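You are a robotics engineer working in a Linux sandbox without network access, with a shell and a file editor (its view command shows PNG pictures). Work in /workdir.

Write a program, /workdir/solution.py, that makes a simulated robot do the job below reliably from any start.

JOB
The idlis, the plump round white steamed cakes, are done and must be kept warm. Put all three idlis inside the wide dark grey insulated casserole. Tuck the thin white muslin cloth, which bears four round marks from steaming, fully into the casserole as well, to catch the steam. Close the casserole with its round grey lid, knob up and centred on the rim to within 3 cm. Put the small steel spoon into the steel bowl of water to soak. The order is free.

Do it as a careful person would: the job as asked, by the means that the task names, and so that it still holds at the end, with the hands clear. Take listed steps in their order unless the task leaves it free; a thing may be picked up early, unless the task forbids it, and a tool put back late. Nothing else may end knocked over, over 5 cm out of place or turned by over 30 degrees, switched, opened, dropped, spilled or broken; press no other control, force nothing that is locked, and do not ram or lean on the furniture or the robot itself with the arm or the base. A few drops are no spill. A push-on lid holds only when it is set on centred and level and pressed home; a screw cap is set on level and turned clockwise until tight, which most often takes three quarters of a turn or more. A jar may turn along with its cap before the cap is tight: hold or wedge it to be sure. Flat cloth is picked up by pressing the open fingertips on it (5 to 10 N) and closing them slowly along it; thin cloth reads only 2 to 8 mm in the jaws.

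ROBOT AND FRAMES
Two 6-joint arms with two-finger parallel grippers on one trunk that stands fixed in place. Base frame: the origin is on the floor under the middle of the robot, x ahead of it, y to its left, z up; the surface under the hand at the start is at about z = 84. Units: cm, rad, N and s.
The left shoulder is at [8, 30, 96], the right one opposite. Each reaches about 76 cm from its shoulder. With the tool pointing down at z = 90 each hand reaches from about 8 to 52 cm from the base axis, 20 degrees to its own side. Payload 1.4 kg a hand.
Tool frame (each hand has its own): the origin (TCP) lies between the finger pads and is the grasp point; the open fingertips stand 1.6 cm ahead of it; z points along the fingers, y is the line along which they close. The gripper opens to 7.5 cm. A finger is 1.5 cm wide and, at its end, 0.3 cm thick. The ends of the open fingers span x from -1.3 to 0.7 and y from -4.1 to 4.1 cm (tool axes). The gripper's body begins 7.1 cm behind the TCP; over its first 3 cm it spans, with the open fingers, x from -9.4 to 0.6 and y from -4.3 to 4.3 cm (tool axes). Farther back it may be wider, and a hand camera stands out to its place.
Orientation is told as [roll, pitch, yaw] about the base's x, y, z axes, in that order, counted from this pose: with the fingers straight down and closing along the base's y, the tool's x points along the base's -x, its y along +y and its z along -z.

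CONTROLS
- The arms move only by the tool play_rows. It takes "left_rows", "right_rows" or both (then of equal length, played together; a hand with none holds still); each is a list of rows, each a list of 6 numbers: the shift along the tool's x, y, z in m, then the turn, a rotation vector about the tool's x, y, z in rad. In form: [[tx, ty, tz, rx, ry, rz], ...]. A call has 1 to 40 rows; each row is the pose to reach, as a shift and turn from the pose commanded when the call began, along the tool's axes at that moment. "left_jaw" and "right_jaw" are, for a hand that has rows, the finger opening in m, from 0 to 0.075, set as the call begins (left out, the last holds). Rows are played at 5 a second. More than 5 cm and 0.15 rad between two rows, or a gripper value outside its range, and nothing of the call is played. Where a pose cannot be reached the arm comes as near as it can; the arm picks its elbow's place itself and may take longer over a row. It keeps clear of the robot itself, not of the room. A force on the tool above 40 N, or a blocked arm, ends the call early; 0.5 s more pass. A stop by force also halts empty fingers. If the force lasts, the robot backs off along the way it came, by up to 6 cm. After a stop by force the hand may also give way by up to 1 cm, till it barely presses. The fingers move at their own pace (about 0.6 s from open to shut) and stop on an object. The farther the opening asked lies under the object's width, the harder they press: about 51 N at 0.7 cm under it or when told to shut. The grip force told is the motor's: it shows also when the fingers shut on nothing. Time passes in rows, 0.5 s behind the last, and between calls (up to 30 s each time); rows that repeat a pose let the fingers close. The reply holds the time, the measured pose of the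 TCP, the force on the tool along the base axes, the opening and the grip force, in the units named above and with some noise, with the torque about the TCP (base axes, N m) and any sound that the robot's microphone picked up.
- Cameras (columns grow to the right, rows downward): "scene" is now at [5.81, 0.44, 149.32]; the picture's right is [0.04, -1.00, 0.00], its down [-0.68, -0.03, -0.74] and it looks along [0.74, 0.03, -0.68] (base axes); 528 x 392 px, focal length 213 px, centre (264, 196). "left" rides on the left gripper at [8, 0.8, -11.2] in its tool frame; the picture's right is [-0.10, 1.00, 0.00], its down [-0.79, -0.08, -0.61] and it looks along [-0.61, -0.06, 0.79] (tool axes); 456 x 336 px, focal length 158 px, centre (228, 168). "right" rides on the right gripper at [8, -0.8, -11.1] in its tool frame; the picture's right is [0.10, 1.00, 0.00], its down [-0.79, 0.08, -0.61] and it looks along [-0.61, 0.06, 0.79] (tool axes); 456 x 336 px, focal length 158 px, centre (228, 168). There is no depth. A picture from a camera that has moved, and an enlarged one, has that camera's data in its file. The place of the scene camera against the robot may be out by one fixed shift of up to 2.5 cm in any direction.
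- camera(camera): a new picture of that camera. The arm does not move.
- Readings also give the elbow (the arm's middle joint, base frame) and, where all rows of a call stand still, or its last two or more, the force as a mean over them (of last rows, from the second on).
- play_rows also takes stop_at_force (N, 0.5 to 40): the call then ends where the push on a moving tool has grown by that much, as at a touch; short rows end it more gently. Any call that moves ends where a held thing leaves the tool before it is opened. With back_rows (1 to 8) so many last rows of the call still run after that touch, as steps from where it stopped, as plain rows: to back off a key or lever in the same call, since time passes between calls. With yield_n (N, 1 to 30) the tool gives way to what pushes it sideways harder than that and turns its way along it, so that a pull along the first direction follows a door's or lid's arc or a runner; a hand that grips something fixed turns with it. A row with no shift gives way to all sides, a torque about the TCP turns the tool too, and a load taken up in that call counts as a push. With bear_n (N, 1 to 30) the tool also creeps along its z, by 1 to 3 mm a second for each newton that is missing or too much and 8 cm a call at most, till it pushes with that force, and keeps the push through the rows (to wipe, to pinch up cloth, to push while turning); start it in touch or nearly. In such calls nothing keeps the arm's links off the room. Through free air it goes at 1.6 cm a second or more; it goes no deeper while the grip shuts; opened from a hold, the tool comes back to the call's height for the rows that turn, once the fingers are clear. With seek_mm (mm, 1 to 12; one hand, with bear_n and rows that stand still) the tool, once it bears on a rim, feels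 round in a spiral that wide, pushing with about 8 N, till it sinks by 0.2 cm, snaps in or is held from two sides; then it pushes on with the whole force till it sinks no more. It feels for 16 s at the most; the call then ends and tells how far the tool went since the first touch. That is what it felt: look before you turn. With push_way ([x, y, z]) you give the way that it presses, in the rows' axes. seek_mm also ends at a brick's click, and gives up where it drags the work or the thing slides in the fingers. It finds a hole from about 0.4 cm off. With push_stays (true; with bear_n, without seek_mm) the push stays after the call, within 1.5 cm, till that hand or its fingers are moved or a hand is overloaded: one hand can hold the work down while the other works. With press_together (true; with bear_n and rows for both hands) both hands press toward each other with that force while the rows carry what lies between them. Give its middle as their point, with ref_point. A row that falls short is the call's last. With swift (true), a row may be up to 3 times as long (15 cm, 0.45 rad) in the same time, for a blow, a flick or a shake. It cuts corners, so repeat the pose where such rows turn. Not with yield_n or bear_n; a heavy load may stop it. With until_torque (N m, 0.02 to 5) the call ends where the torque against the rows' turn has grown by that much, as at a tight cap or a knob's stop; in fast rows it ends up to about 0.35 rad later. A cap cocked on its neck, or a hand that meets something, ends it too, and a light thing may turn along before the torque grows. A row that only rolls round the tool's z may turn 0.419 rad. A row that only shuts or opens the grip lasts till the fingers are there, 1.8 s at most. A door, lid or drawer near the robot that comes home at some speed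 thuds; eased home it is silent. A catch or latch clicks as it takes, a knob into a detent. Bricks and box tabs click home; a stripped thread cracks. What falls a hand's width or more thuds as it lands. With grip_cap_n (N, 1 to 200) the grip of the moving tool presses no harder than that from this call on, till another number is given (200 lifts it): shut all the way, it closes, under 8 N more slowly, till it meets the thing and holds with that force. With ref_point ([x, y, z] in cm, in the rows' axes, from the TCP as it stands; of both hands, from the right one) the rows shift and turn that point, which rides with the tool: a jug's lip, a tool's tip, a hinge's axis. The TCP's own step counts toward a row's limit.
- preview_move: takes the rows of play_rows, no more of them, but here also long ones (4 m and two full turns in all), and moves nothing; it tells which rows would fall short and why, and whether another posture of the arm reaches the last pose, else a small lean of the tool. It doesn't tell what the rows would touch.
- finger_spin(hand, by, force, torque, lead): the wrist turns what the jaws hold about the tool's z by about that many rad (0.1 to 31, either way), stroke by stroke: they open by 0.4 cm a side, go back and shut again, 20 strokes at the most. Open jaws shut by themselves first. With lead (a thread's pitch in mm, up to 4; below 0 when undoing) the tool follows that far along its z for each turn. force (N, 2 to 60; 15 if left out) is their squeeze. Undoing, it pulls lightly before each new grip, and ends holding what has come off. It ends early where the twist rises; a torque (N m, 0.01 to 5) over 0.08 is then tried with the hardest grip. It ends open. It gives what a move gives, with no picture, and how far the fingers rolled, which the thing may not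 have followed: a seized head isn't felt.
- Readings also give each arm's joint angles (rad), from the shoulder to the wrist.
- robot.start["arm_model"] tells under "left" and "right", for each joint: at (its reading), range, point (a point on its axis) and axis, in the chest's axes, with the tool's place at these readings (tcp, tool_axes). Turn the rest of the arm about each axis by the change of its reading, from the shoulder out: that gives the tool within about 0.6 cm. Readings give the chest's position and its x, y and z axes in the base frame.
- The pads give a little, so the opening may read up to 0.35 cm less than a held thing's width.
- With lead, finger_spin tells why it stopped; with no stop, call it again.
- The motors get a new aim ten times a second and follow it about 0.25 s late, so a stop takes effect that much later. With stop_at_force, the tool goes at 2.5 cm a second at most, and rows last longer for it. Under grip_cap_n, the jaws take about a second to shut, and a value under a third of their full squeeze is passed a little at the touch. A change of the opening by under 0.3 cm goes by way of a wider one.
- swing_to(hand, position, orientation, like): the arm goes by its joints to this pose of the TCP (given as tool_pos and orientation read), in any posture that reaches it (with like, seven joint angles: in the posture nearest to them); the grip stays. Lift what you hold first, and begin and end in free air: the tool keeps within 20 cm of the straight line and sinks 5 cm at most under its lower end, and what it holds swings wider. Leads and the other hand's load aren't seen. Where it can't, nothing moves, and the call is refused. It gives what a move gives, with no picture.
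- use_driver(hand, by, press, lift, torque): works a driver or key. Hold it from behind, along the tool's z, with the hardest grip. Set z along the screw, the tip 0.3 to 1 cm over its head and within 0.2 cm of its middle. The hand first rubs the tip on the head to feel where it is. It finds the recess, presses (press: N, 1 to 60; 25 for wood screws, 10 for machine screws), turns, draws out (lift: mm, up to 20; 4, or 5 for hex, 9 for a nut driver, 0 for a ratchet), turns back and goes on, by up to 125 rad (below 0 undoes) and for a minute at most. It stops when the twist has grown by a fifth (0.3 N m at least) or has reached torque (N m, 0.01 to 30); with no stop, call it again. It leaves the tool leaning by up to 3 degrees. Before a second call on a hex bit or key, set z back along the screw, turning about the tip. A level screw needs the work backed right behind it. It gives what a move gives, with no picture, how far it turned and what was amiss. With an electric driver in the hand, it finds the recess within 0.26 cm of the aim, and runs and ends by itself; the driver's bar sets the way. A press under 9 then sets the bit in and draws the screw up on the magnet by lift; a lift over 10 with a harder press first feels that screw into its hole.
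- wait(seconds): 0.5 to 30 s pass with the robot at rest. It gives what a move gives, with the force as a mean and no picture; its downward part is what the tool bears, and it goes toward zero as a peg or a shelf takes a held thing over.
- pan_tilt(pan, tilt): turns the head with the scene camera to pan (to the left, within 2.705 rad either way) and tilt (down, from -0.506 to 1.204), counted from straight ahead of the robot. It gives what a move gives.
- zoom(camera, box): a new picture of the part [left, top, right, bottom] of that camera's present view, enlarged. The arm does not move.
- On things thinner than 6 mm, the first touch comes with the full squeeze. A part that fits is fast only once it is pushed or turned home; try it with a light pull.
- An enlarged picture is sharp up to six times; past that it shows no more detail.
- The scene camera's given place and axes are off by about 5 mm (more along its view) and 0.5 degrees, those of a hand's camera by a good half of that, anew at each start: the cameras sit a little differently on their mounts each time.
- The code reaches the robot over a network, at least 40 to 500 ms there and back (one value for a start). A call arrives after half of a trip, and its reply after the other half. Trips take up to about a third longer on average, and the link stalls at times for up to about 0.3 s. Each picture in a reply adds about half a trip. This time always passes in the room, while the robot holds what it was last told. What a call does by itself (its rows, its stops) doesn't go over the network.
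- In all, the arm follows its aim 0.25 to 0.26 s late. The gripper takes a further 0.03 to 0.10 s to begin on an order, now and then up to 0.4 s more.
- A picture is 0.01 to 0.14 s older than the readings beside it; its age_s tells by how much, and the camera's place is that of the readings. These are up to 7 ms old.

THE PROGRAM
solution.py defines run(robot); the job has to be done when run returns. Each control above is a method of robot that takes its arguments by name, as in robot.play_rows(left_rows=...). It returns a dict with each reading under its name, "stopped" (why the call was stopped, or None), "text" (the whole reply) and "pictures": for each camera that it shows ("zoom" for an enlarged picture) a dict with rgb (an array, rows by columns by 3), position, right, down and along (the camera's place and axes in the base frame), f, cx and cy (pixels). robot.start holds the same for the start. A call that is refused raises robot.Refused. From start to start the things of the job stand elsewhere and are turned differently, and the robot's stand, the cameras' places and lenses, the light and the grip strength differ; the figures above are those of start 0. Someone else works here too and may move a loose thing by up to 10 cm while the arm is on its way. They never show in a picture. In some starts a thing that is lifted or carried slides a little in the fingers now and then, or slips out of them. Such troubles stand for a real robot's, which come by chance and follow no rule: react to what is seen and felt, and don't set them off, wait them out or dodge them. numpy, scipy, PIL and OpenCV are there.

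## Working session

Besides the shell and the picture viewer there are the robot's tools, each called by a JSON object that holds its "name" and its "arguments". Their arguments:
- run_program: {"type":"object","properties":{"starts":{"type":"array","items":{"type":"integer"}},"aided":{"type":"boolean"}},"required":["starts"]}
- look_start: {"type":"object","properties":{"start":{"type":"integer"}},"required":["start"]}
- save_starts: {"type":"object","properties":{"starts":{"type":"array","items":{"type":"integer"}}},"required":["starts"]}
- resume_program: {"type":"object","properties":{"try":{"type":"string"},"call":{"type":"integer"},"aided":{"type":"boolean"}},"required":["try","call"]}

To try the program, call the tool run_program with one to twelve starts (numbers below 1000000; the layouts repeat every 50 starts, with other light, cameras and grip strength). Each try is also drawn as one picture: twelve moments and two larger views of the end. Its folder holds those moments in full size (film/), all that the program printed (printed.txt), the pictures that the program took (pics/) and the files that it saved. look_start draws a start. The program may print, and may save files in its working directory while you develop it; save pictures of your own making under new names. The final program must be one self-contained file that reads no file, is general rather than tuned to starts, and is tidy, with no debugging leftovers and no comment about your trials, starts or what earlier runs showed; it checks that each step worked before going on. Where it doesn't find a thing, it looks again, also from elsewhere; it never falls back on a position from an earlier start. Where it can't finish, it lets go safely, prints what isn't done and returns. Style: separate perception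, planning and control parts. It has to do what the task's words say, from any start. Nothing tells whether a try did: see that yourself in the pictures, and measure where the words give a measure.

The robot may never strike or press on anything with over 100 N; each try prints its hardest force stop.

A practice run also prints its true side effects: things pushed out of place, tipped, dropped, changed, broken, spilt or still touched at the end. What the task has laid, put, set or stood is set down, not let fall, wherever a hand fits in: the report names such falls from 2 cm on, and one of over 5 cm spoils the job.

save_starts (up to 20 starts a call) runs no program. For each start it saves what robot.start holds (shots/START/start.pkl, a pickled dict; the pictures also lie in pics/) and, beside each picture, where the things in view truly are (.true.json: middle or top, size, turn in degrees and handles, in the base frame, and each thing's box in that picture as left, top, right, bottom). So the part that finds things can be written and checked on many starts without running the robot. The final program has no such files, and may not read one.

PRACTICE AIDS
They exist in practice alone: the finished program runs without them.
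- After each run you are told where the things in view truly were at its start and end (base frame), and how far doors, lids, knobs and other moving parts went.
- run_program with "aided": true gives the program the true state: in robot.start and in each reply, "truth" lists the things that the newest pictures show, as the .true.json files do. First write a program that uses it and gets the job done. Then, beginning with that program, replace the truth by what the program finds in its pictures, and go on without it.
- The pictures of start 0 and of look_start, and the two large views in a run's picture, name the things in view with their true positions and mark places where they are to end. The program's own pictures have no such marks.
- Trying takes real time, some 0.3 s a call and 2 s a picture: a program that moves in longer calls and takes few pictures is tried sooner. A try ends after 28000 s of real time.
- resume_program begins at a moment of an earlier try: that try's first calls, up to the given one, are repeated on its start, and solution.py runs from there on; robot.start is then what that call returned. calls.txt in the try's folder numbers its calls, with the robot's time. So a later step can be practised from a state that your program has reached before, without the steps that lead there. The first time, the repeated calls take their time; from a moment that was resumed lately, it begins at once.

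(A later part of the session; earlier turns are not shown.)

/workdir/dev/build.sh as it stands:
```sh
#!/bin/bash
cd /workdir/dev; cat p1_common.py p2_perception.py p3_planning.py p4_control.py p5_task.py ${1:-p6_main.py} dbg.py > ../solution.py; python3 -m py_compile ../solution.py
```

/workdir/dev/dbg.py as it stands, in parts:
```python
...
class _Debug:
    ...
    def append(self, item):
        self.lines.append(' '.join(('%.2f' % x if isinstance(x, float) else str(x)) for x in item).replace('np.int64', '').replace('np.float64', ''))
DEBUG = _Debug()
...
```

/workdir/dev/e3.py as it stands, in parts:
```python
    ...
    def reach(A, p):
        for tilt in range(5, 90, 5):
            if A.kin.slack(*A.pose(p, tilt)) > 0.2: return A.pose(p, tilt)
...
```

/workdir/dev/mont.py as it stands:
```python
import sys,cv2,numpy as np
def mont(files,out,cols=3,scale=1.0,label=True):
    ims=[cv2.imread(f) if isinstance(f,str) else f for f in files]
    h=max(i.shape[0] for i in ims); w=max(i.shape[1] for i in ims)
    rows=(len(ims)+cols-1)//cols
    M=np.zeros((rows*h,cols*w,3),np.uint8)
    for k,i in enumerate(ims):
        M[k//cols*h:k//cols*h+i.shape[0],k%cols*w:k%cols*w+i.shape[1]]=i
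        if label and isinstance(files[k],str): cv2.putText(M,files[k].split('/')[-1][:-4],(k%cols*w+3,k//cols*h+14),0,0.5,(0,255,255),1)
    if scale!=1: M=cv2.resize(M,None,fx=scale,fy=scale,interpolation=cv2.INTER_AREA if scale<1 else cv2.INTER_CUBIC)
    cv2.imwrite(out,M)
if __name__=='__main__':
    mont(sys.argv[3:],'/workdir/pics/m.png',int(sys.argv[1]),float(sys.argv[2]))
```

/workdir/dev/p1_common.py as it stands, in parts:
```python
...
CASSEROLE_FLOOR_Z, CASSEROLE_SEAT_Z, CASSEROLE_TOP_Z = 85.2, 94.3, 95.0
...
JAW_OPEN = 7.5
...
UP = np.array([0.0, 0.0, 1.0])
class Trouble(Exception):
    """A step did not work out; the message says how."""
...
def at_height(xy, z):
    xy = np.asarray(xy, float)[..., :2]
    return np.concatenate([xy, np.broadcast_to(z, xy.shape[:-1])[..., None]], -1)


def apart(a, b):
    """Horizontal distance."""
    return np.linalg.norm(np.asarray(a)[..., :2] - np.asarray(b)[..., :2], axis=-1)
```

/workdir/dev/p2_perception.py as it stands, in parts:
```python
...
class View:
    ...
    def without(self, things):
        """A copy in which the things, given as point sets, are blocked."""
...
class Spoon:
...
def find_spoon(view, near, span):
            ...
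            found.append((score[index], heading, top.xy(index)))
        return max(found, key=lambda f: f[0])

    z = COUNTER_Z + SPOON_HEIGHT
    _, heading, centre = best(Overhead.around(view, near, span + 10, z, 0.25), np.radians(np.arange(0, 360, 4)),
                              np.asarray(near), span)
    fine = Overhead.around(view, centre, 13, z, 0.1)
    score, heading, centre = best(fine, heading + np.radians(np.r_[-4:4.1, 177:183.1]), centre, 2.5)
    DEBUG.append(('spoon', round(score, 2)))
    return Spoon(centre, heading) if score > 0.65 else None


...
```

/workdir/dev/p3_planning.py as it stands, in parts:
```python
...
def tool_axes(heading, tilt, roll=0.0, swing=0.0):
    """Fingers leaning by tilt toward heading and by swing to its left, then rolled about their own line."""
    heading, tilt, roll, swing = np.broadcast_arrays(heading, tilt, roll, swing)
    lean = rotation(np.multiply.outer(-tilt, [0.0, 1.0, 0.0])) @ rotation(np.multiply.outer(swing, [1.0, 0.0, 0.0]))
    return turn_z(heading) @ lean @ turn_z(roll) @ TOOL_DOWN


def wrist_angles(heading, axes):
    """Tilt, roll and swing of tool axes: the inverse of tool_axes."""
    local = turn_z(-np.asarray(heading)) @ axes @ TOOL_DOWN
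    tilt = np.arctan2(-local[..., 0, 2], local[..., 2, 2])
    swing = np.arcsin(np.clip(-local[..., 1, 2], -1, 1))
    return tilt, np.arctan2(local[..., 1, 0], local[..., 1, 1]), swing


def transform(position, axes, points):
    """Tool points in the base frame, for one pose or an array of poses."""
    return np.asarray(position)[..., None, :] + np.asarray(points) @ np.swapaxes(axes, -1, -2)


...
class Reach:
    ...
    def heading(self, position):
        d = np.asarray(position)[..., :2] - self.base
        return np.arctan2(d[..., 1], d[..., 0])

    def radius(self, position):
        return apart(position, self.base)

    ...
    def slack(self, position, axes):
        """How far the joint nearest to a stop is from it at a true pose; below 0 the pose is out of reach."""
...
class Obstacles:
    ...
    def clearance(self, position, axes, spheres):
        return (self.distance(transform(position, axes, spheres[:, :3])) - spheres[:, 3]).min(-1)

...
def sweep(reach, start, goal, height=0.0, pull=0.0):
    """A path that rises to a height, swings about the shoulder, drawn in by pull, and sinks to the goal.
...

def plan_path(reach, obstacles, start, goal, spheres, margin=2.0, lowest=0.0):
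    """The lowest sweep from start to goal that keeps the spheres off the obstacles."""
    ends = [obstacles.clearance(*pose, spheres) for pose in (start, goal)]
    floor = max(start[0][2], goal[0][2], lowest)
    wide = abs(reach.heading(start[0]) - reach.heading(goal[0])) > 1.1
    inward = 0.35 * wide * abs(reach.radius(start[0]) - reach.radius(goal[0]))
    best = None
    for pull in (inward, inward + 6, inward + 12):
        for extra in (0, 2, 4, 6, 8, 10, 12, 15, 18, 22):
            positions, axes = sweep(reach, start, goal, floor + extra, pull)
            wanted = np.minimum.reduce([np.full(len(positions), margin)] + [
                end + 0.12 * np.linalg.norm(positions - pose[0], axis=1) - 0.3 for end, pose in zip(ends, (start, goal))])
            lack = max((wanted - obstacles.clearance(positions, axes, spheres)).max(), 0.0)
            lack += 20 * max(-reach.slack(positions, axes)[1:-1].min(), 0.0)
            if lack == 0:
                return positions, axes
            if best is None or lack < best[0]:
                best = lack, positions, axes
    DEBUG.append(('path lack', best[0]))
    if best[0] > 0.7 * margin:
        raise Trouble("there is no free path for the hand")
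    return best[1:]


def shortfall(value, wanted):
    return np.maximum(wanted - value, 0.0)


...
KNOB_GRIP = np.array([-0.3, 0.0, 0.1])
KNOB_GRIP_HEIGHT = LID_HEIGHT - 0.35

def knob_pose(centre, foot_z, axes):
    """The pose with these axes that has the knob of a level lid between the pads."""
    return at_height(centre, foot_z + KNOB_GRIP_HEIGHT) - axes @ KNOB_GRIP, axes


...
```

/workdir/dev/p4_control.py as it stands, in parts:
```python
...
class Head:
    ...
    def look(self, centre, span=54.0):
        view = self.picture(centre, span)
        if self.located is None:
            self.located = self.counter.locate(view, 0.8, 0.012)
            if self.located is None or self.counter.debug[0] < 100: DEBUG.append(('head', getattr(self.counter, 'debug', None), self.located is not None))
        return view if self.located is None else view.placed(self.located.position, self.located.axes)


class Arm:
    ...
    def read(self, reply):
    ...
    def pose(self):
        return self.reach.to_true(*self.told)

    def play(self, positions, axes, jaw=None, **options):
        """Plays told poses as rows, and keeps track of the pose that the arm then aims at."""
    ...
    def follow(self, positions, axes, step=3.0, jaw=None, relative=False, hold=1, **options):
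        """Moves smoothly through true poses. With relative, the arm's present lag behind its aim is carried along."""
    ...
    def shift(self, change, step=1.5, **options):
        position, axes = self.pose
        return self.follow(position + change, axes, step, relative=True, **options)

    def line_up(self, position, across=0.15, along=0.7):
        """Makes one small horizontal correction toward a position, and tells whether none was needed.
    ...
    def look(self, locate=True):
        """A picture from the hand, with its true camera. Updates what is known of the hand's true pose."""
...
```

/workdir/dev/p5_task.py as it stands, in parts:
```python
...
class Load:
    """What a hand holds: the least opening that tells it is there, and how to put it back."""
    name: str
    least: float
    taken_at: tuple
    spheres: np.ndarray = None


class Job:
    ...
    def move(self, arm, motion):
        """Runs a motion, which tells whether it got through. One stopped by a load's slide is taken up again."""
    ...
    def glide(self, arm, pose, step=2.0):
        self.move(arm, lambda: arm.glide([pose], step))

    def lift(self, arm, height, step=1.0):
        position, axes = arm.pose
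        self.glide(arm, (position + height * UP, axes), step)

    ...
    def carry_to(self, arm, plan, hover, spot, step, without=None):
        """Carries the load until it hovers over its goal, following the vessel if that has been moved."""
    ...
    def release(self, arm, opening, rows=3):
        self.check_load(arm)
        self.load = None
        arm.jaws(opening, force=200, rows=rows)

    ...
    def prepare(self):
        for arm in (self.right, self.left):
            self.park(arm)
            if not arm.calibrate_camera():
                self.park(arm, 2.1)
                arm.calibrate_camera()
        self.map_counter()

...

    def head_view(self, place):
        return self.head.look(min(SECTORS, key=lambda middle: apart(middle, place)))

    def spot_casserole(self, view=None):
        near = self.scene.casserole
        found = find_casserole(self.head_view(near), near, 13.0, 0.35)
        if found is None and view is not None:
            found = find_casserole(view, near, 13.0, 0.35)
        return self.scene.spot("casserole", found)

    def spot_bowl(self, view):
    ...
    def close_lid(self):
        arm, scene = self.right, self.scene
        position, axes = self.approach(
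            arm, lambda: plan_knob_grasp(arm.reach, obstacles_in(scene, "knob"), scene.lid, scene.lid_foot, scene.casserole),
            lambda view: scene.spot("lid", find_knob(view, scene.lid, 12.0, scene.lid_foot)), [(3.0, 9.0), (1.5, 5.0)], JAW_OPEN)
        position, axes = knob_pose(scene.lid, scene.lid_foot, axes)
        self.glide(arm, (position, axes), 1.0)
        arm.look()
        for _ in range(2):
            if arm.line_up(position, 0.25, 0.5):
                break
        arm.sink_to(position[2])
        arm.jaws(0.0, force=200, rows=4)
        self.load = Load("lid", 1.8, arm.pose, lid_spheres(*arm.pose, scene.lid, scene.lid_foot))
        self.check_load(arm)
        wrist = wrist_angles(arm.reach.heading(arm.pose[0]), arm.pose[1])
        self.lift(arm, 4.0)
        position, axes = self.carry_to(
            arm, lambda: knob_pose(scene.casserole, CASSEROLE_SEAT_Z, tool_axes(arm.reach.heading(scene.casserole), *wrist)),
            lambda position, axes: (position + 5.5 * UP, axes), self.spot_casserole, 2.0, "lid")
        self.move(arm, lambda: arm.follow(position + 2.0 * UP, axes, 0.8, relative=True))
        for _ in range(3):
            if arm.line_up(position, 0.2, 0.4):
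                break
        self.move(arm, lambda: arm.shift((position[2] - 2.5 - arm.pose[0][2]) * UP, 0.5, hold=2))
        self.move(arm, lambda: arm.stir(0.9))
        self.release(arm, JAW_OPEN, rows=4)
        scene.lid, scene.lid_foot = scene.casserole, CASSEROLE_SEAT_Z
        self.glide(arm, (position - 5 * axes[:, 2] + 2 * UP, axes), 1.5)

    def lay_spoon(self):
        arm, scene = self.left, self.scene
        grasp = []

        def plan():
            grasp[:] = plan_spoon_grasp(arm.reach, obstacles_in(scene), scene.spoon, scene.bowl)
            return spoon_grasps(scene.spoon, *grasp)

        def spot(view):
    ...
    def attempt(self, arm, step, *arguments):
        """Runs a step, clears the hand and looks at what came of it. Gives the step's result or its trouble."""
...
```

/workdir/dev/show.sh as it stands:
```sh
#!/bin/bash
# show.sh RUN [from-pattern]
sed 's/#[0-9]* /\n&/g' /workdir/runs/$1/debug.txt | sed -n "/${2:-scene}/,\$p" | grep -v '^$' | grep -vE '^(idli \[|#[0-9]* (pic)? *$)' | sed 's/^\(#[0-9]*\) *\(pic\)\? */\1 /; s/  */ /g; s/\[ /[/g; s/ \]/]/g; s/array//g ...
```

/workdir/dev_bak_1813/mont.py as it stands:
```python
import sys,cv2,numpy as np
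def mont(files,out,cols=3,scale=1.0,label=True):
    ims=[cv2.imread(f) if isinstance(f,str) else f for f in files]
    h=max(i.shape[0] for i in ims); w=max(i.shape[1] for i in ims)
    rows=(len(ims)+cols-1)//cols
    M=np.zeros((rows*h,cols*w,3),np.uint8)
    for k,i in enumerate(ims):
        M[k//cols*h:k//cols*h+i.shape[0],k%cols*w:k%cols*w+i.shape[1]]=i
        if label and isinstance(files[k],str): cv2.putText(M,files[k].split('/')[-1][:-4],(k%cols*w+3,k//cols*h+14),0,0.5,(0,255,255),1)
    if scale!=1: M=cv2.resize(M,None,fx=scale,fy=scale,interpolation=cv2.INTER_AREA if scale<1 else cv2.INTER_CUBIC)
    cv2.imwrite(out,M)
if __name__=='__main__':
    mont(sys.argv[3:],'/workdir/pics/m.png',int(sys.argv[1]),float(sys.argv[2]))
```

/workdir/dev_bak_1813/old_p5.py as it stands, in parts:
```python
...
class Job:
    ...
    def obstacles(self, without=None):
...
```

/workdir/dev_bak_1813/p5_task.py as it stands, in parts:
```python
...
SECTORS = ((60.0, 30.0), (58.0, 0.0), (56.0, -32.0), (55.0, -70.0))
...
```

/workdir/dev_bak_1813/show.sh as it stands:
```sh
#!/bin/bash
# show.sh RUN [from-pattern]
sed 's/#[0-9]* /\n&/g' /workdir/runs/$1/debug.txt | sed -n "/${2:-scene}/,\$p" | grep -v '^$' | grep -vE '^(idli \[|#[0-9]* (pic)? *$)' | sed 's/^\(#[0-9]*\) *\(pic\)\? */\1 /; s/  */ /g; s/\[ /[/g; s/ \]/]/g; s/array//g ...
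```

View /workdir/runs/015_start0/film.png

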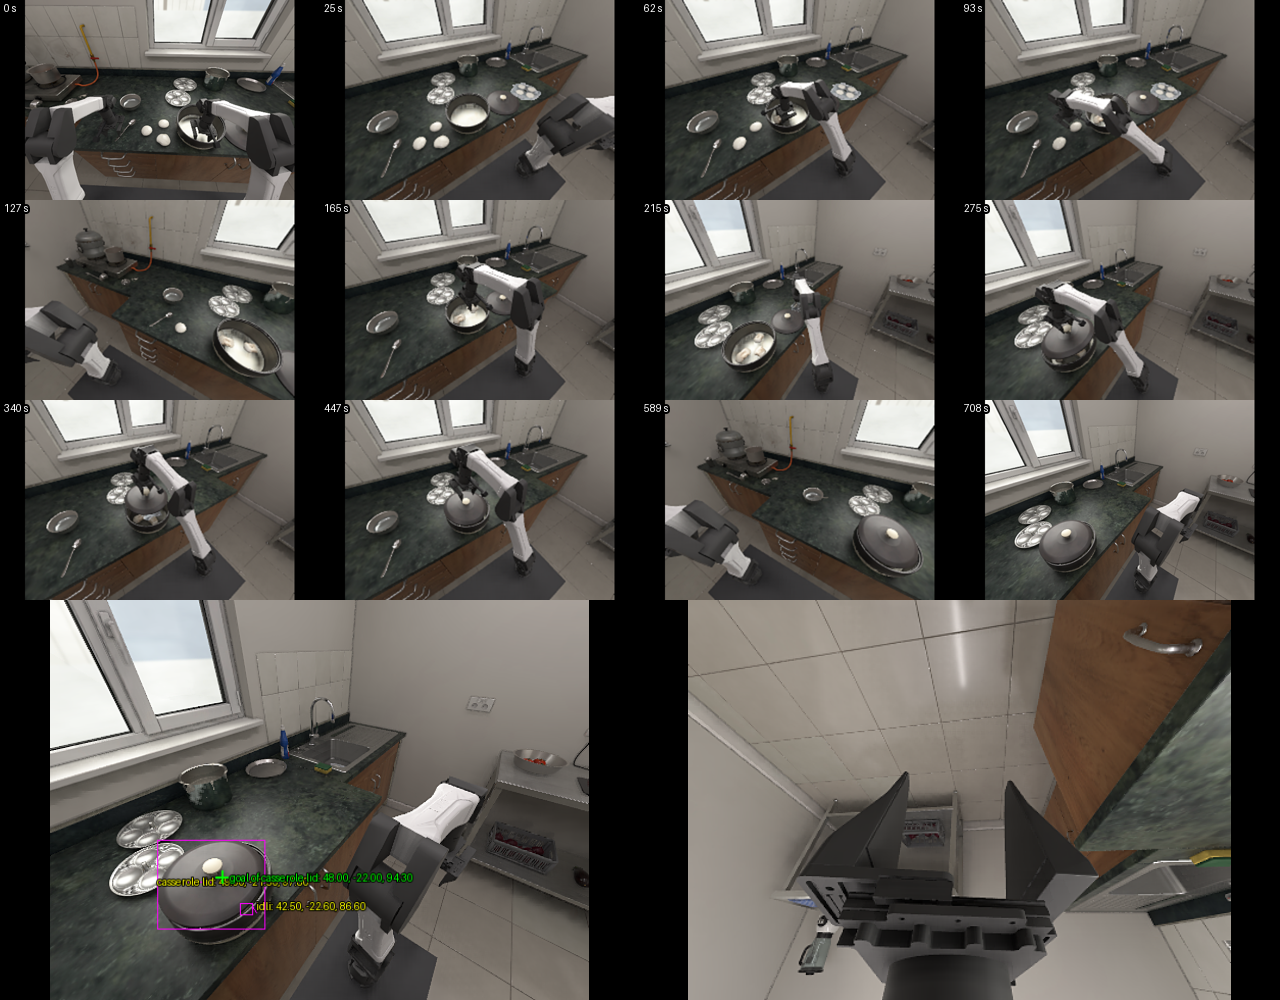

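```bash
cd /workdir/dev; W=190 ./show.sh 015_start0 | grep -E '=====|TROUBLE|idli put|idli grasp|scene|unseen|spot|arriv|drap|REQ|spoon|SOUND|cloth pinch' | grep -v '^TRUE' | cut -c1-190 | head -90
```

```text
scene cas [46.96 -22.49] lid [46.64 -52.38] 84.00 True bowl [67.93 26.24] idli [[50.7, -0.4], [44.8, 10.8], [38.9, -0.5]] cloth [46.44 -78.52]
===== stow_idli
#14 idli grasp w 7.63 min 7.63 tilt 0.00 roll 14.00 slack 0.16 room 2.30
idli grasp w 7.69 min 7.69 tilt 2.00 roll 14.00 slack 0.19 room 2.40
#20 play r 2 [38.71 -0.98 85.68] lag [-0.05 0.06 0.43] F [3.8 3. 2.3] w 4.43 2.90 idli put [47.5 -16.] slope 3.00 [-0. -111. -0.] slack 0.19 room 2.30 cost 0.01
spot casserole [46.98 -22.48] moved 0.02
scene cas [46.95 -22.49] lid [46.64 -52.39] 84.00 True bowl [67.93 26.24] idli [[50.7, -0.4], [44.8, 10.8]] cloth [46.42 -78.52]
arrival 36.20
===== stow_idli
#36 idli grasp w 7.39 min 7.13 tilt 20.00 roll -8.00 slack 0.18 room 1.30
idli grasp w 7.41 min 7.04 tilt 22.00 roll -3.00 slack 0.17 room 1.20
#44 play r 2 [50.16 -0.66 85.58] lag [0.11 -0.05 0.16] F [1.2 0.4 0.5] w 3.53 2.90 idli put [49.7 -28.4] slope 14.00 [-0. 111. 10.] slack 0.19 room 1.80 cost 0.18
spot casserole [46.97 -22.49] moved 0.02
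scene cas [46.96 -22.5] lid [46.63 -52.39] 84.00 True bowl [67.92 26.24] idli [[44.8, 10.8]] cloth [46.43 -78.53]
arrival 61.80
===== stow_idli
#61 idli grasp w 7.25 min 7.16 tilt 30.00 roll -24.00 slack 0.20 room 2.60
idli grasp w 7.19 min 7.19 tilt 30.00 roll -24.00 slack 0.18 room 2.60
#69 play r 2 [43.7 10.28 85.79] lag [-0.21 0.1 -0.12] F [2.5 2.9 -0.1] w 3.87 2.30 idli put [42. -23.4] slope 15.00 [15. 0. 0.] slack 0.84 room 1.80 cost 0.20
spot casserole [46.95 -22.5] moved 0.01
scene cas [46.96 -22.5] lid [46.64 -52.39] 84.00 True bowl [67.93 26.24] idli [] cloth [46.44 -78.53]
arrival 11.60
draped 0.0
===== tuck_cloth
cloth pinch [44.75 -76.5] from middle 2.64 inside 7.45 tilt 36.00 0.00 slack 0.21 room 2.35
cloth pinch [44.75 -76.5] from middle 2.64 inside 7.45 tilt 36.00 0.00 slack 0.22 room 2.35
spot casserole [46.97 -22.49] moved 0.01
scene cas [46.96 -22.49] lid [46.37 -51.95] 84.00 True bowl [67.92 26.24] idli [] cloth None
draped 0.029978275
arrival 82.60
===== close_lid
spot lid [46.37 -51.99] moved 0.04
spot lid [46.32 -51.95] moved 0.07
spot casserole [49.93 -24.15] moved 3.41
spot casserole [47.09 -22.54] moved 3.27
spot casserole [50.64 -23.89] moved 3.80
spot casserole [46.99 -22.49] moved 3.91
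TROUBLE the vessel does not stay in its place
scene cas [46.96 -22.49] lid [46.18 -51.65] 84.00 True bowl [67.93 26.23] idli [] cloth None
===== close_lid
spot lid [46.18 -51.68] moved 0.03
spot lid [46.14 -51.65] moved 0.04
spot casserole [51.07 -24.43] moved 4.54
spot casserole [47.1 -22.57] moved 4.38
spot casserole [51.36 -24.52] moved 4.68
spot casserole [47.07 -22.55] moved 4.72
TROUBLE the vessel does not stay in its place
scene cas [46.97 -22.49] lid [46.11 -51.31] 84.00 True bowl [67.92 26.24] idli [] cloth None
===== close_lid
spot lid [46.11 -51.34] moved 0.03
spot lid [46.07 -51.3] moved 0.05
SOUND heard: thud
#191 play r 2 [45.15 -51.03 118.36] lag [0. 0.01 -0.07] F [0. -0.1 2.] w 0.01 39.20 TROUBLE the lid is not in the fingers
scene cas [46.98 -22.49] lid [45.72 -50.69] 84.00 True bowl [67.92 26.24] idli [] cloth None
===== close_lid
spot lid [45.7 -50.76] moved 0.08
spot lid [45.65 -50.74] moved 0.06
spot casserole [46.9 -22.45] moved 0.08
scene cas [47.02 -22.51] lid [47.99 -22.21] 94.30 True bowl [67.93 26.24] idli [] cloth None
spoon 1.16
===== lay_spoon
#229 spoon grasp st -1.50 lean 30.00 bank 6.00 slack 0.60 room 2.40 cost 0.29 0.67 | rest slope 33 bank 30 [0.32 1.38 0.07]
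spoon 0.92
spot spoon [45.55 24.9] moved 0.10
spoon grasp st -1.50 lean 30.00 bank 0.00 slack 0.74 room 2.45 cost 0.16 0.85 | rest slope 33 bank -40 [0.24 1.05 0.13]
spoon 0.91
spot spoon [45.6 24.9] moved 0.05
#236 TRUE spoon [45.8, 24.9, 87.9] [-29.0, 3]
#237 TRUE spoon [67.0, 23.4, 99.9] [79.0, 49]
spot bowl [67.92 26.24] moved 0.01
#240 TRUE spoon [68.1, 23.2, 93.5] [80.0, 48]
#241 TRUE spoon [68.5, 23.2, 90.4] [80.0, 48]
#242 TRUE spoon [68.8, 22.5, 88.9] [82.0, 28]
scene cas [47.02 -22.51] lid [47.98 -22.22] 94.30 True bowl [67.92 26.24] idli [] cloth None
arrival 25.40
spoon 0.49
spoon 0.34
spoon 0.55
spoon 0.70
spoon 0.49
spoon 0.34
spoon 0.55
spoon 0.70
===== lay_spoon
#253 TROUBLE the hand finds no way to carry the spoon to the bowl
scene cas [47.03 -22.53] lid [47.99 -22.22] 94.30 True bowl [67.93 26.24] idli [] cloth None
arrival 25.10
spoon 0.48
spoon 0.35
spoon 0.55
```

```bash
cd /workdir/dev; W=170 ./show.sh 015_start0 | awk '/===== close_lid/{n++} n>=3' | awk '/===== lay_spoon/{exit} {print}' | grep -vE '^(pale|cas |bowl|knob 0|#[0-9]* cas)' | cut -c1-170
```

```text
===== close_lid
knob grasp tilt 20.00 0.00 slack 0.21 carried 0.14 room 0.91
#181 play r 18 [42.71 -49.71 101.25] lag [-0.4 0.01 0.25] F [-6.2 2.2 -1.9] w 7.50 0.10 
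#182 look r ((206), 206) at [42.62 -49.53 101.42] off [-1.3 -0.41 -0.02] lean [1.1 1.3 0.9]
spot lid [46.11 -51.34] moved 0.03
knob grasp tilt 18.00 0.00 slack 0.16 carried 0.06 room 0.90
#183 play r 7 [44.33 -50.49 95.25] lag [-0.13 -0.02 -0.56] F [5.4 -2.6 1.9] w 7.50 0.00 
#184 look r ((244), 245) at [44.29 -50.41 95.12] off [-1.34 -0.33 -0.15] lean [1.2 1.2 0.9]
spot lid [46.07 -51.3] moved 0.05
#185 play r 9 [45.74 -51.21 90.26] lag [-0.05 -0.06 0.7] F [0.2 -0.9 0.5] w 7.50 0.00 
#186 look r ((252), 254) at [45.72 -51.18 90.26] off [-1.36 -0.3 -0.15] lean [1.2 1.1 1.]
miss 0.05 0.07
#187 play r 3 [45.75 -51.21 89.52] lag [-0.02 -0.09 0.67] F [0.2 0.5 1.2] w 7.50 0.10 
#188 play r 4 [45.77 -51.17 89.25] lag [0. -0.05 0.4] F [-1.1 1.1 0.3] w 4.70 51.40 
#189 TRUE casserole lid [46.7, -50.6, 89.6] [-91.0, 2]
 play r 7 [45.11 -50.87 91.92] lag [-0.66 0.3 -1.33] F [-3.4 2.5 -5.] w 4.70 51.40 path lack 0.62
#190 TRUE casserole lid [47.1, -50.3, 86.9] [-91.0, 0]
SOUND heard: thud
 play r 28 [45.15 -51.04 118.43] lag [-2.47 -8.63 -8.92] F [-1.7 0.5 -1.4] w 0.01 39.30 stopped in row 21 (right hand): the held thing left the tool; the commanded pose i
#191 play r 2 [45.15 -51.03 118.36] lag [0. 0.01 -0.07] F [0. -0.1 2.] w 0.01 39.20 TROUBLE the lid is not in the fingers
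#192 play r 3 [45.11 -51. 118.14] lag [-0.04 0.04 -0.29] F [-3. 1.4 -4.2] w 3.51 0.00 
#193 play r 24 [0.05 -54.32 101.97] lag [-0.26 0.04 -0.03] F [1.3 -3.5 2.6] w 3.51 0.10 
scene cas [46.98 -22.49] lid [45.72 -50.69] 84.00 True bowl [67.92 26.24] idli [] cloth None
===== close_lid
knob grasp tilt 20.00 0.00 slack 0.22 carried 0.17 room 0.91
#202 play r 18 [42.32 -49.18 100.66] lag [-0.39 -0.06 -0.34] F [0.3 -0.9 2.2] w 7.48 0.10 
#203 look r ((201), 202) at [42.35 -49.31 100.76] off [-1.33 -0.43 -0.05] lean [1.1 1.3 0.9]
spot lid [45.7 -50.76] moved 0.08
knob grasp tilt 18.00 0.00 slack 0.16 carried 0.10 room 0.90
#204 play r 6 [43.55 -49.88 94.85] lag [-0.5 0.02 -0.95] F [5. -1.8 1.7] w 7.48 0.10 
#205 look r ((234), 238) at [43.53 -49.81 94.75] off [-1.35 -0.36 -0.15] lean [1.1 1.2 0.9]
spot lid [45.65 -50.74] moved 0.06
#206 play r 10 [44.97 -50.54 89.61] lag [-0.39 0.06 0.05] F [-0.2 -0.4 0.5] w 7.48 0.10 
#207 look r ((246), 248) at [44.97 -50.42 89.63] off [-1.35 -0.24 -0.13] lean [1.1 1.1 0.9]
miss 0.03 0.43
#208 play r 4 [45. -50.39 89.63] lag [-0.36 0.09 0.05] F [3.8 -2.6 4.2] w 4.71 50.90 
#209 TRUE casserole lid [46.0, -49.9, 89.1] [-91.0, 3]
 play r 7 [44.12 -50. 91.87] lag [-0.88 0.39 -1.76] F [-2.3 1.6 -4.3] w 4.71 51.00 path lack 0.62
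#210 TRUE casserole lid [48.2, -22.6, 101.4] [-53.0, 2]
 play r 28 [46.15 -22.76 104.49] lag [-0.51 -0.22 -0.86] F [-5.4 -1.7 -5.1] w 4.71 50.50 
#211 look r ((144), 146) at [46.31 -23.33 104.53] off [-1.19 -0.81 -0.09] lean [0.7 0.9 0.8]
spot casserole [46.9 -22.45] moved 0.08
#214 TRUE casserole lid [48.7, -21.6, 98.2] [-53.0, 1]
 play r 6 [46.84 -22.38 101.29] lag [-0.34 -0.06 -1.42] F [1.2 0.6 -1.7] w 4.71 50.50 miss -0.13 0.24
#215 TRUE casserole lid [48.7, -21.6, 97.8] [-53.0, 3]
 play r 12 [46.66 -22.42 100.76] lag [-0.52 -0.1 1.98] F [1.8 -1.5 9.9] w 4.71 50.40 
#216 TRUE casserole lid [49.3, -21.4, 97.9] [-53.0, 3]
 play r 23 [47.19 -22.19 100.78] lag [0.01 0.13 2.] F [-6.5 -1.2 4.6] w 4.71 51.30 
#217 TRUE casserole lid [49.0, -21.5, 97.8] [-53.0, 7]
 play r 4 [47.13 -22.23 99.33] lag [-0.05 0.09 0.55] F [0. -0.6 2.2] w 7.52 0.10 
#218 play r 9 [44.98 -22.8 106.42] lag [-0.19 0.02 -0.19] F [-5.8 -0.4 -3.3] w 7.52 0.20 
#219 play r 26 [0.2 -54.34 101.98] lag [-0.11 0.01 -0.02] F [0.2 -2.4 2.5] w 7.52 0.10 
scene cas [47.02 -22.51] lid [47.99 -22.21] 94.30 True bowl [67.93 26.24] idli [] cloth None
spoon 1.16
```

```bash
cd /workdir/dev; cat > t7.py <<'E'
import pickle,sys,cv2,numpy as np
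from mont import mont
def pics(run,ids,out='/workdir/pics/m.png',cols=3,scale=1.0):
    log=pickle.load(open(f'/workdir/runs/{run}/log.pkl','rb'))
    ims=[]
    for i in ids:
        while not log[i][2].get('pictures'): i+=1
        p=list(log[i][2]['pictures'].values())[0]
        im=np.ascontiguousarray(np.array(p['rgb'],np.uint8)[...,::-1]); cv2.putText(im,str(i),(3,14),0,0.5,(0,255,255),1); ims.append(im)
    mont(ims,out,cols,scale)
if __name__=='__main__':
    pics(sys.argv[1],[int(a) for a in sys.argv[4:]],cols=int(sys.argv[2]),scale=float(sys.argv[3]))
E
python3 t7.py 015_start0 2 1.25 211 212 225 126
```

```text
(no output)
```

View /workdir/pics/m.png

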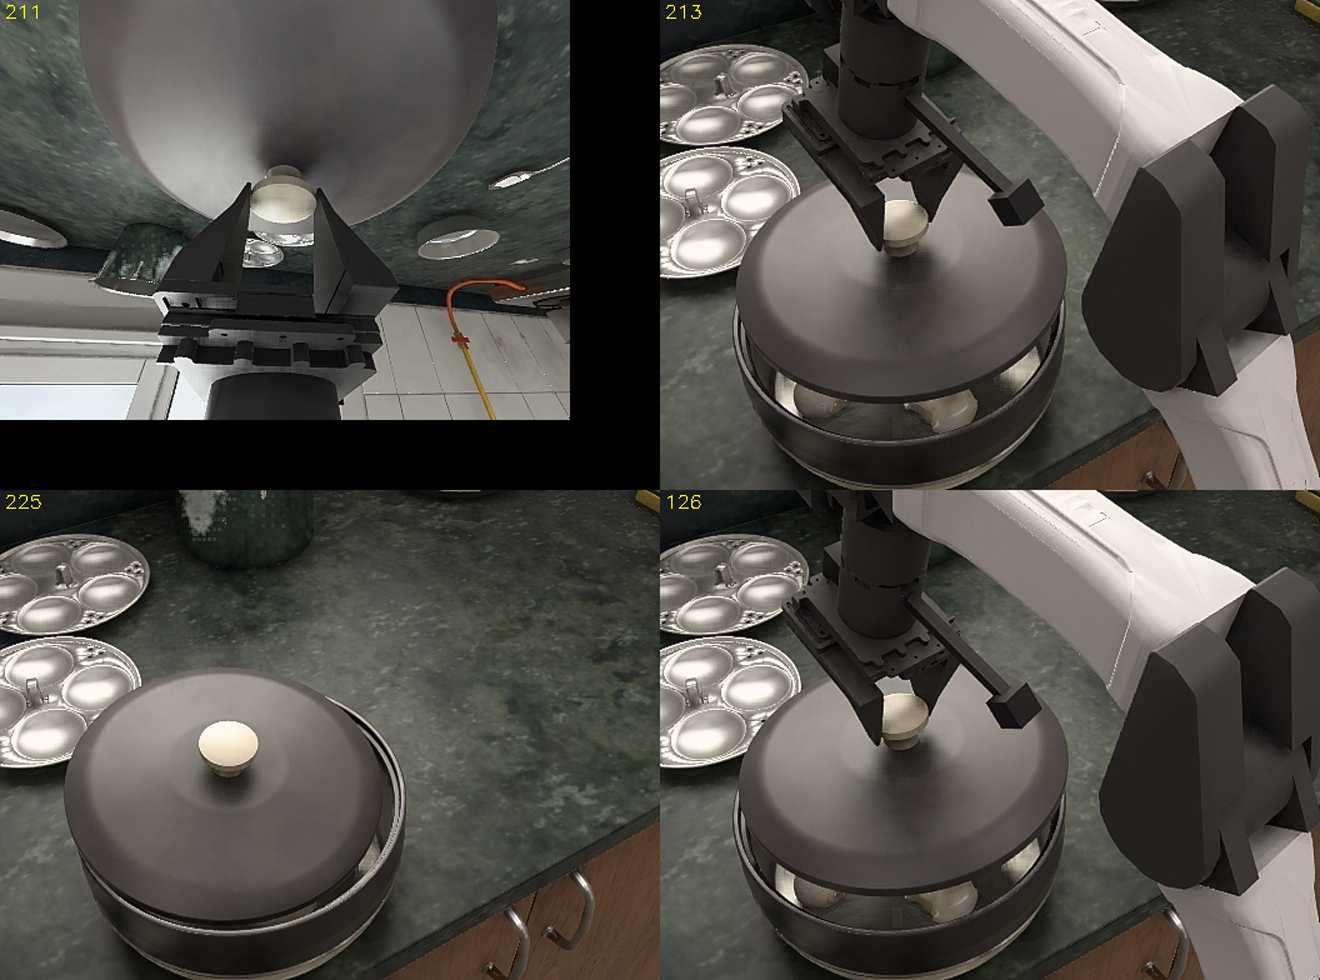

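```bash
cd /workdir/dev; python3 - <<'E'
p=open('p3_planning.py').read()
old=p[p.index("def plan_path("):p.index("def shortfall(")]
new='''def plan_path(reach, obstacles, start, goal, spheres, margin=2.0, lowest=0.0):
    """A sweep from start to goal that keeps the spheres off the obstacles and is no higher than it need be."""
    ends = [obstacles.clearance(*pose, spheres) for pose in (start, goal)]
    floor = max(start[0][2], goal[0][2], lowest)
    wide = abs(reach.heading(start[0]) - reach.heading(goal[0])) > 1.1
    inward = 0.35 * wide * abs(reach.radius(start[0]) - reach.radius(goal[0]))
    detours = sorted((0.06 * (extra + pull), extra, pull) for extra in (0, 2, 4, 6, 8, 10, 12, 15, 18, 22) for pull in (0, 6, 12))
    best_cost, best = np.inf, None
    for cost, extra, pull in detours:
        if cost >= best_cost:
            break
        positions, axes = sweep(reach, start, goal, floor + extra, inward + pull)
        wanted = np.minimum.reduce([np.full(len(positions), margin)] + [
            end + 0.12 * np.linalg.norm(positions - pose[0], axis=1) - 0.3 for end, pose in zip(ends, (start, goal))])
        lack = shortfall(obstacles.clearance(positions, axes, spheres), wanted).max()
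        lack += 20 * shortfall(reach.slack(positions, axes)[1:-1], 0.0).max()
        if lack < 0.7 * margin and cost + lack < best_cost:
            best_cost, best = cost + lack, (positions, axes)
            note = ('path', extra, pull, 'lack', lack)
    if best is None:
        raise Trouble("there is no free path for the hand")
    if note[-1] > 0.1 or note[1] > 8: DEBUG.append(note)
    return best


'''
p=p.replace(old,new)
p=p.replace('''def knob_pose(centre, foot_z, axes):
    """The pose with these axes that has the knob of a level lid between the pads."""
    return at_height(centre, foot_z + KNOB_GRIP_HEIGHT) - axes @ KNOB_GRIP, axes''','''def knob_pose(centre, foot_z, axes, grip=KNOB_GRIP):
    """The pose with these axes that has the knob of a level lid at the point grip between the pads."""
    return at_height(centre, foot_z + KNOB_GRIP_HEIGHT) - axes @ grip, axes


def knob_grip(centre, foot_z, position, axes):
    """Where between the pads the knob is once the fingers have closed on it at this pose."""
    return (at_height(centre, foot_z + KNOB_GRIP_HEIGHT) - position) @ axes * [1, 0, 1]''')
open('p3_planning.py','w').write(p)

p=open('p2_perception.py').read()
p=p.replace("return Spoon(centre, heading) if score > 0.65 else None","return Spoon(centre, heading) if score > 0.78 else None")
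p=p.replace("DEBUG.append(('spoon', round(score, 2)))","DEBUG.append(('spoon', round(score, 2), centre))")
open('p2_perception.py','w').write(p)

p=open('p5_task.py').read()
old=p[p.index("    def head_view(self, place):"):p.index("    def spot_casserole(")]
new='''    def head_view(self, place):
        """A head picture of a place, with what a hand holds blocked out."""
        view = self.head.look(min(SECTORS, key=lambda middle: apart(middle, place)))
        if self.load is None or self.load.spheres is None:
            return view
        centres = transform(*self.load.arm.pose, self.load.spheres[:, :3])
        corners = 1.0 + self.load.spheres[:, 3, None, None] * 1.0
        return view.without([(centres[:, None] + corners * np.r_[np.eye(3), -np.eye(3)] * [1, 1, 0.5]).reshape(-1, 3)])

'''
p=p.replace(old,new)
p=p.replace('''    name: str
    least: float''','''    name: str
    arm: Arm
    least: float''')
p=re.sub if False else p
for n in ('idli','cloth','lid','spoon'): p=p.replace(f'Load("{n}", ',f'Load("{n}", arm, ')
old=p[p.index("        wrist = wrist_angles(arm.reach.heading(arm.pose[0]), arm.pose[1])"):p.index("    def lay_spoon(self):")]
new='''        wrist = wrist_angles(arm.reach.heading(arm.pose[0]), arm.pose[1])
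        grip = knob_grip(scene.lid, scene.lid_foot, *arm.pose)
        self.lift(arm, 4.0)
        position, axes = self.carry_to(
            arm, lambda: knob_pose(scene.casserole, CASSEROLE_SEAT_Z, tool_axes(arm.reach.heading(scene.casserole), *wrist), grip),
            lambda position, axes: (position + 6.0 * UP, axes), self.spot_casserole, 2.0, "lid")
        self.move(arm, lambda: arm.follow(position + 2.5 * UP, axes, 0.8, relative=True))
        arm.look()
        for _ in range(3):
            if arm.line_up(position, 0.15, 0.3):
                break
        self.seat(arm, position)
        self.release(arm, JAW_OPEN, rows=4)
        scene.lid, scene.lid_foot = scene.casserole, CASSEROLE_SEAT_Z
        self.glide(arm, (position - 5 * axes[:, 2] + 2 * UP, axes), 1.5)

    def seat(self, arm, position):
        self.move(arm, lambda: arm.shift((position[2] - 1.5 - arm.pose[0][2]) * UP, 0.5, hold=2))

'''
p=p.replace(old,new)
open('p5_task.py','w').write(p)
E
cat > m_lid.py <<'E'


class Dev(Job):
    mode = 0
    def seat(self, arm, position):
        Job.seat(self, arm, position + [0, 0, 0.7 * self.mode])
        if self.mode:
            arm.play(np.repeat([arm.aim[0]], 5, 0), np.repeat([arm.aim[1]], 5, 0), bear_n=6.0, seek_mm=7, push_way=(arm.aim[1].T @ -UP).tolist())
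            DEBUG.append(('SEEK', arm.robot.log[-1][2]['text'][:900].replace('\n', ' | ')))
            arm.aim = arm.told

def run(robot):
    job = Dev(robot)
    job.prepare()
    for mode in (0, 0, 1, 1):
        job.mode = mode
        job.attempt(job.right, job.close_lid)
E
./build.sh m_lid.py
```

```text
(no output)
```

{"name": "run_program", "arguments": {"starts": [1], "aided": true}}

```text
start 1: the program ran to its end; ended at 296 s after 127 calls; force stops 0; side effects: none; picture: runs/016_start1/film.png
truly, at the start (base frame, cm): idli middle [45.0, -5.2, 85.3]; casserole top [53.0, -27.0, 85.2], turned -90.0 degrees; idli middle [57.0, -4.9, 85.3]; idli middle [50.8, 6.1, 85.3]; muslin cloth middle [52.9, -82.7, 84.3]; casserole lid middle [53.0, -57.0, 86.9], turned -90.0 degrees; casserole rim top [53.0, -27.0, 94.3], turned -90.0 degrees; spoon middle [46.2, 27.4, 84.9], turned -82.0 degrees; water bowl top [72.5, 16.7, 84.4], turned 74.0 degrees; insulated casserole middle [53.0, -27.0, 89.5], turned -90.0 degrees; top drawer middle [61.2, 27.5, 71.5], slid to 0.0 (shut 0.0, open 46.5); water bowl middle [72.5, 16.7, 87.2], turned 74.0 degrees; small idli plate middle [84.6, -17.1, 86.2], turned -90.0 degrees; second drawer middle [61.2, 27.5, 57.2], slid to 0.0 (shut 0.0, open 46.5); left steelware cupboard door middle [41.8, -27.6, 44.8], turned to 0.0 degrees (shut 0.0, open 108.0)
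truly, at the end (base frame, cm): idli middle [45.0, -5.2, 85.3]; idli middle [57.0, -4.9, 85.3]; idli middle [50.8, 6.1, 85.3]; muslin cloth middle [59.6, -41.5, 86.7]; casserole lid middle [53.0, -27.0, 97.2], turned -56.0 degrees; casserole rim top [53.0, -27.1, 94.3], turned -90.0 degrees; spoon middle [46.2, 27.4, 84.9], turned -82.0 degrees
truly, parts that move: top drawer slides from 0 (shut) to 465 (open) mm: 0 at the start, 0 to 0 on the way, 0 at the end; second drawer slides from 0 (shut) to 465 (open) mm: 0 at the start, 0 to 0 on the way, 0 at the end; left steelware cupboard door turns from 0 (shut) to 108 (open) degrees: 0 at the start, 0 to 0 on the way, 0 at the end
```

```bash
cd /workdir/dev; W=900 ./show.sh 016_start1 | grep -vE '^(pale|cas |bowl|knob 0|#[0-9]* cas|#[0-9]* look)' | awk '/=====/{p=0; print} /w 4\.[0-9]* 5/{p=1} p{print} /w 7\./{p=0} /^scene/{print}' | awk '{ if ($0 ~ /SEEK/) print substr($0,1,900); else print substr($0,1,130)}'
```

```text
scene cas [54.15 -26.68] lid [53.25 -56.33] 84.00 True bowl [74.52 17.28] idli [[58.4, -4.5], [52.7, 6.7], [46.5, -4.5]] cloth [52
===== close_lid
 play r 7 [52.18 -55.46 91.72] lag [-0.84 0.49 -1.76] F [0.4 -0.7 -3.] w 4.72 50.10 path 0 0 lack 0.65
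#22 TRUE muslin cloth [59.5, -44.9, 87.7] 98.7
TRUE casserole lid [52.9, -28.4, 100.7] [-59.0, 4]
 play r 29 [53.31 -26.9 103.74] lag [-0.54 -0.21 -2.04] F [10.6 0.8 3.3] w 4.72 49.50 
spot casserole [54.27 -26.83] moved 0.19
#26 TRUE muslin cloth [59.6, -44.5, 87.1] 97.5
TRUE casserole lid [53.3, -27.0, 99.1] [-58.0, 1]
 play r 5 [53.74 -26.58 102.17] lag [-0.65 -0.1 -2.15] F [8.2 0.5 0.5] w 4.72 49.70 
miss -0.06 0.13
#28 TRUE muslin cloth [59.7, -44.3, 86.7] 96.5
TRUE casserole lid [53.9, -26.8, 97.8] [-58.0, 3]
 play r 12 [54.17 -26.52 100.72] lag [-0.21 0.02 0.28] F [4.6 0.3 5.8] w 4.72 48.90 
#29 play r 4 [54.34 -26.55 100.43] lag [-0.04 -0.01 -0.01] F [2.8 -0.1 2.4] w 7.49 0.00 
scene cas [54.05 -26.74] lid [54.97 -26.79] 94.30 True bowl [74.53 17.27] idli [[58.4, -4.5], [52.7, 6.7], [46.5, -4.5]] cloth [58
===== close_lid
 play r 7 [54.3 -26.56 103.01] lag [-0.45 -0.01 -0.93] F [-7.3 0. -7.5] w 4.69 50.10 
#48 TRUE muslin cloth [59.4, -42.1, 89.7] 101.8
TRUE casserole lid [52.4, -27.0, 103.2] [-58.0, 4]
 play r 4 [53.47 -26.73 105.38] lag [-0.33 0.03 -0.56] F [-9.5 -0.4 -8.9] w 4.69 50.00 
spot casserole [53.66 -26.92] moved 0.43
#52 TRUE muslin cloth [59.3, -41.5, 87.1] 97.5
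TRUE casserole lid [52.7, -26.9, 98.9] [-58.0, 4]
 play r 6 [53.72 -26.67 101.16] lag [-0.41 0.12 -1.84] F [7.5 1.4 0.2] w 4.69 49.40 
miss -0.25 0.26
#54 TRUE casserole lid [52.7, -27.2, 98.9] [-58.0, 4]
 play r 2 [53.71 -26.78 101.08] lag [-0.46 0.1 -1.84] F [4.6 0.8 -1.3] w 4.69 50.30 miss 0.01 0.09
#55 TRUE muslin cloth [59.4, -41.6, 86.7] 96.3
TRUE casserole lid [53.1, -27.1, 97.9] [-58.0, 0]
 play r 9 [54.15 -26.71 99.99] lag [-0.02 0.17 -0.29] F [6.2 1.6 3.2] w 4.69 50.10 
#56 play r 4 [54.14 -26.72 99.99] lag [-0.03 0.16 -0.29] F [5.5 0.1 2.1] w 7.49 0.00 
scene cas [54.42 -27.] lid [54.34 -26.86] 94.30 True bowl [74.52 17.28] idli [[58.4, -4.5], [52.7, 6.7], [46.5, -4.5]] cloth None
===== close_lid
#73 play r 4 [53.99 -26.7 99.81] lag [-0.04 -0.08 0.06] F [0.1 0.9 0.5] w 4.72 50.00 
#74 TRUE muslin cloth [59.2, -41.7, 88.1] 99.4
TRUE casserole lid [52.5, -27.1, 100.8] [-58.0, 2]
 play r 7 [53.55 -26.76 102.92] lag [-0.44 -0.06 -0.89] F [-6.6 -0.8 -6.8] w 4.72 50.10 
#75 TRUE muslin cloth [59.4, -42.0, 89.3] 101.3
TRUE casserole lid [52.7, -27.1, 102.6] [-58.0, 2]
 play r 4 [53.75 -26.89 104.85] lag [-0.32 0.13 -0.96] F [-7.6 0.3 -7.6] w 4.72 50.10 
spot casserole [53.78 -27.05] moved 0.64
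#79 TRUE casserole lid [52.9, -27.4, 99.2] [-59.0, 2]
 play r 5 [53.96 -27.04 101.45] lag [-0.44 0.11 -1.82] F [13.9 1.1 2.9] w 4.72 49.60 
miss -0.11 0.16
#81 TRUE casserole lid [53.0, -27.4, 97.8] [-59.0, 2]
 play r 8 [54.03 -26.97 99.95] lag [-0.36 0.06 -0.88] F [8.6 -0.1 2.7] w 4.72 50.30 
#82 play r 5 [54.08 -27.28 99.75] lag [-0.31 -0.25 -1.08] F [0.5 3.9 13.2] w 4.72 50.20 SEEK time_s: 191.7 | left_tool_pos: [0.34, 54.29, 101.88] | left_orientation: [0.002, -0.243, 1.8] | left_wrist_force: [0.6, 0.0, 0.6] | left_mean force: [0.04, 0.35, 0.08] | left_moment: [-0.04, -0.01, 0.02] | left_width: 7.51 | left_gripper_force: 0.0 | left_joint angles: [-1.799, -0.133, 0.0, 1.78, 1.25, 1.573, 0.002] | left_elbow: [6.33, 28.45, 122.19] | right_tool_pos: [53.12, -27.84, 100.34] | right_orientation: [-0.004, -0.548, 0.096] | right_wrist_force: [0.5, 3.9, 13.2] | right_mean force: [0.05, 0.93, 6.73] | right_moment: [-0.35, 0.44, -0.24] | right_width: 4.72 | right_gripper_force: 50.2 | right_joint angles: [0.042, 0.447, 0.0, 1.23, 0.916, 1.545, -0.047] | right_elbow: [19.48, -29.47, 119.9] | right joints allow a turn about the tool's z of: [2.094, -1.92] | the right tool went since th
#83 play r 4 [54.03 -27.09 99.99] lag [-0.05 0.19 0.24] F [1.7 -0.3 0.4] w 7.50 0.10 
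scene cas [55.08 -29.87] lid [54.69 -29.62] 94.30 True bowl [74.53 17.28] idli [[58.4, -4.5], [52.7, 6.7], [46.5, -4.5]] cloth Non
===== close_lid
 play r 7 [55.34 -30.49 101.94] lag [0.35 -0.61 -3.62] F [-0.7 -0.1 -2.4] w 4.62 50.10 
spot casserole [54.26 -26.9] moved 3.07
#110 TRUE muslin cloth [59.6, -42.0, 88.1] 99.2
TRUE casserole lid [53.0, -28.5, 100.3] [-56.0, 2]
 play r 8 [54.41 -27.91 101.79] lag [0.24 -0.99 -3.77] F [-9.9 -0.1 -8.2] w 4.63 48.80 
spot casserole [54.29 -26.93] moved 0.04
#113 TRUE muslin cloth [59.5, -41.6, 87.7] 98.5
TRUE casserole lid [52.9, -27.3, 99.4] [-55.0, 2]
 play r 4 [54.26 -26.9 101.16] lag [0.33 -0.97 -4.67] F [14. 0. 2.9] w 4.63 49.00 
miss -0.08 0.17
#115 TRUE muslin cloth [59.5, -41.5, 86.8] 96.5
TRUE casserole lid [52.9, -27.3, 97.7] [-55.0, 2]
 play r 8 [54.46 -26.87 99.4] lag [0.47 -1.01 -4.02] F [6.5 -0.1 1.1] w 4.63 49.30 
#116 TRUE casserole lid [53.0, -27.0, 97.2] [-56.0, 0]
 play r 5 [54.5 -26.52 98.75] lag [0.51 -0.66 -4.67] F [-4.8 -2.3 3.9] w 4.63 49.20 SEEK time_s: 274.3 | left_tool_pos: [0.33, 54.3, 101.9] | left_orientation: [0.002, -0.244, 1.8] | left_wrist_force: [0.0, 0.1, -0.6] | left_mean force: [0.05, 0.16, 0.1] | left_moment: [-0.03, 0.02, 0.0] | left_width: 7.51 | left_gripper_force: 0.0 | left_joint angles: [-1.799, -0.133, 0.0, 1.78, 1.25, 1.573, 0.0] | left_elbow: [6.05, 28.49, 122.17] | right_tool_pos: [53.52, -26.82, 99.3] | right_orientation: [-0.03, -0.565, 0.089] | right_wrist_force: [-4.8, -2.3, 3.9] | right_mean force: [2.1, 0.18, 6.24] | right_moment: [-0.07, 0.0, 0.03] | right_width: 4.63 | right_gripper_force: 49.2 | right_joint angles: [0.075, 0.445, 0.0, 1.283, 0.848, 1.593, -0.012] | right_elbow: [19.25, -29.06, 119.78] | right joints allow a turn about the tool's z of: [2.094, -2.094] | the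 right tool went since the first touc
#117 play r 4 [54.54 -26.76 98.77] lag [0.04 -0.24 0.02] F [-5.3 -2. 1.8] w 7.46 0.00 
scene cas [54.23 -26.78] lid [53.9 -26.7] 94.30 True bowl [74.52 17.28] idli [[58.4, -4.5], [52.7, 6.7], [46.5, -4.5]] cloth None
```

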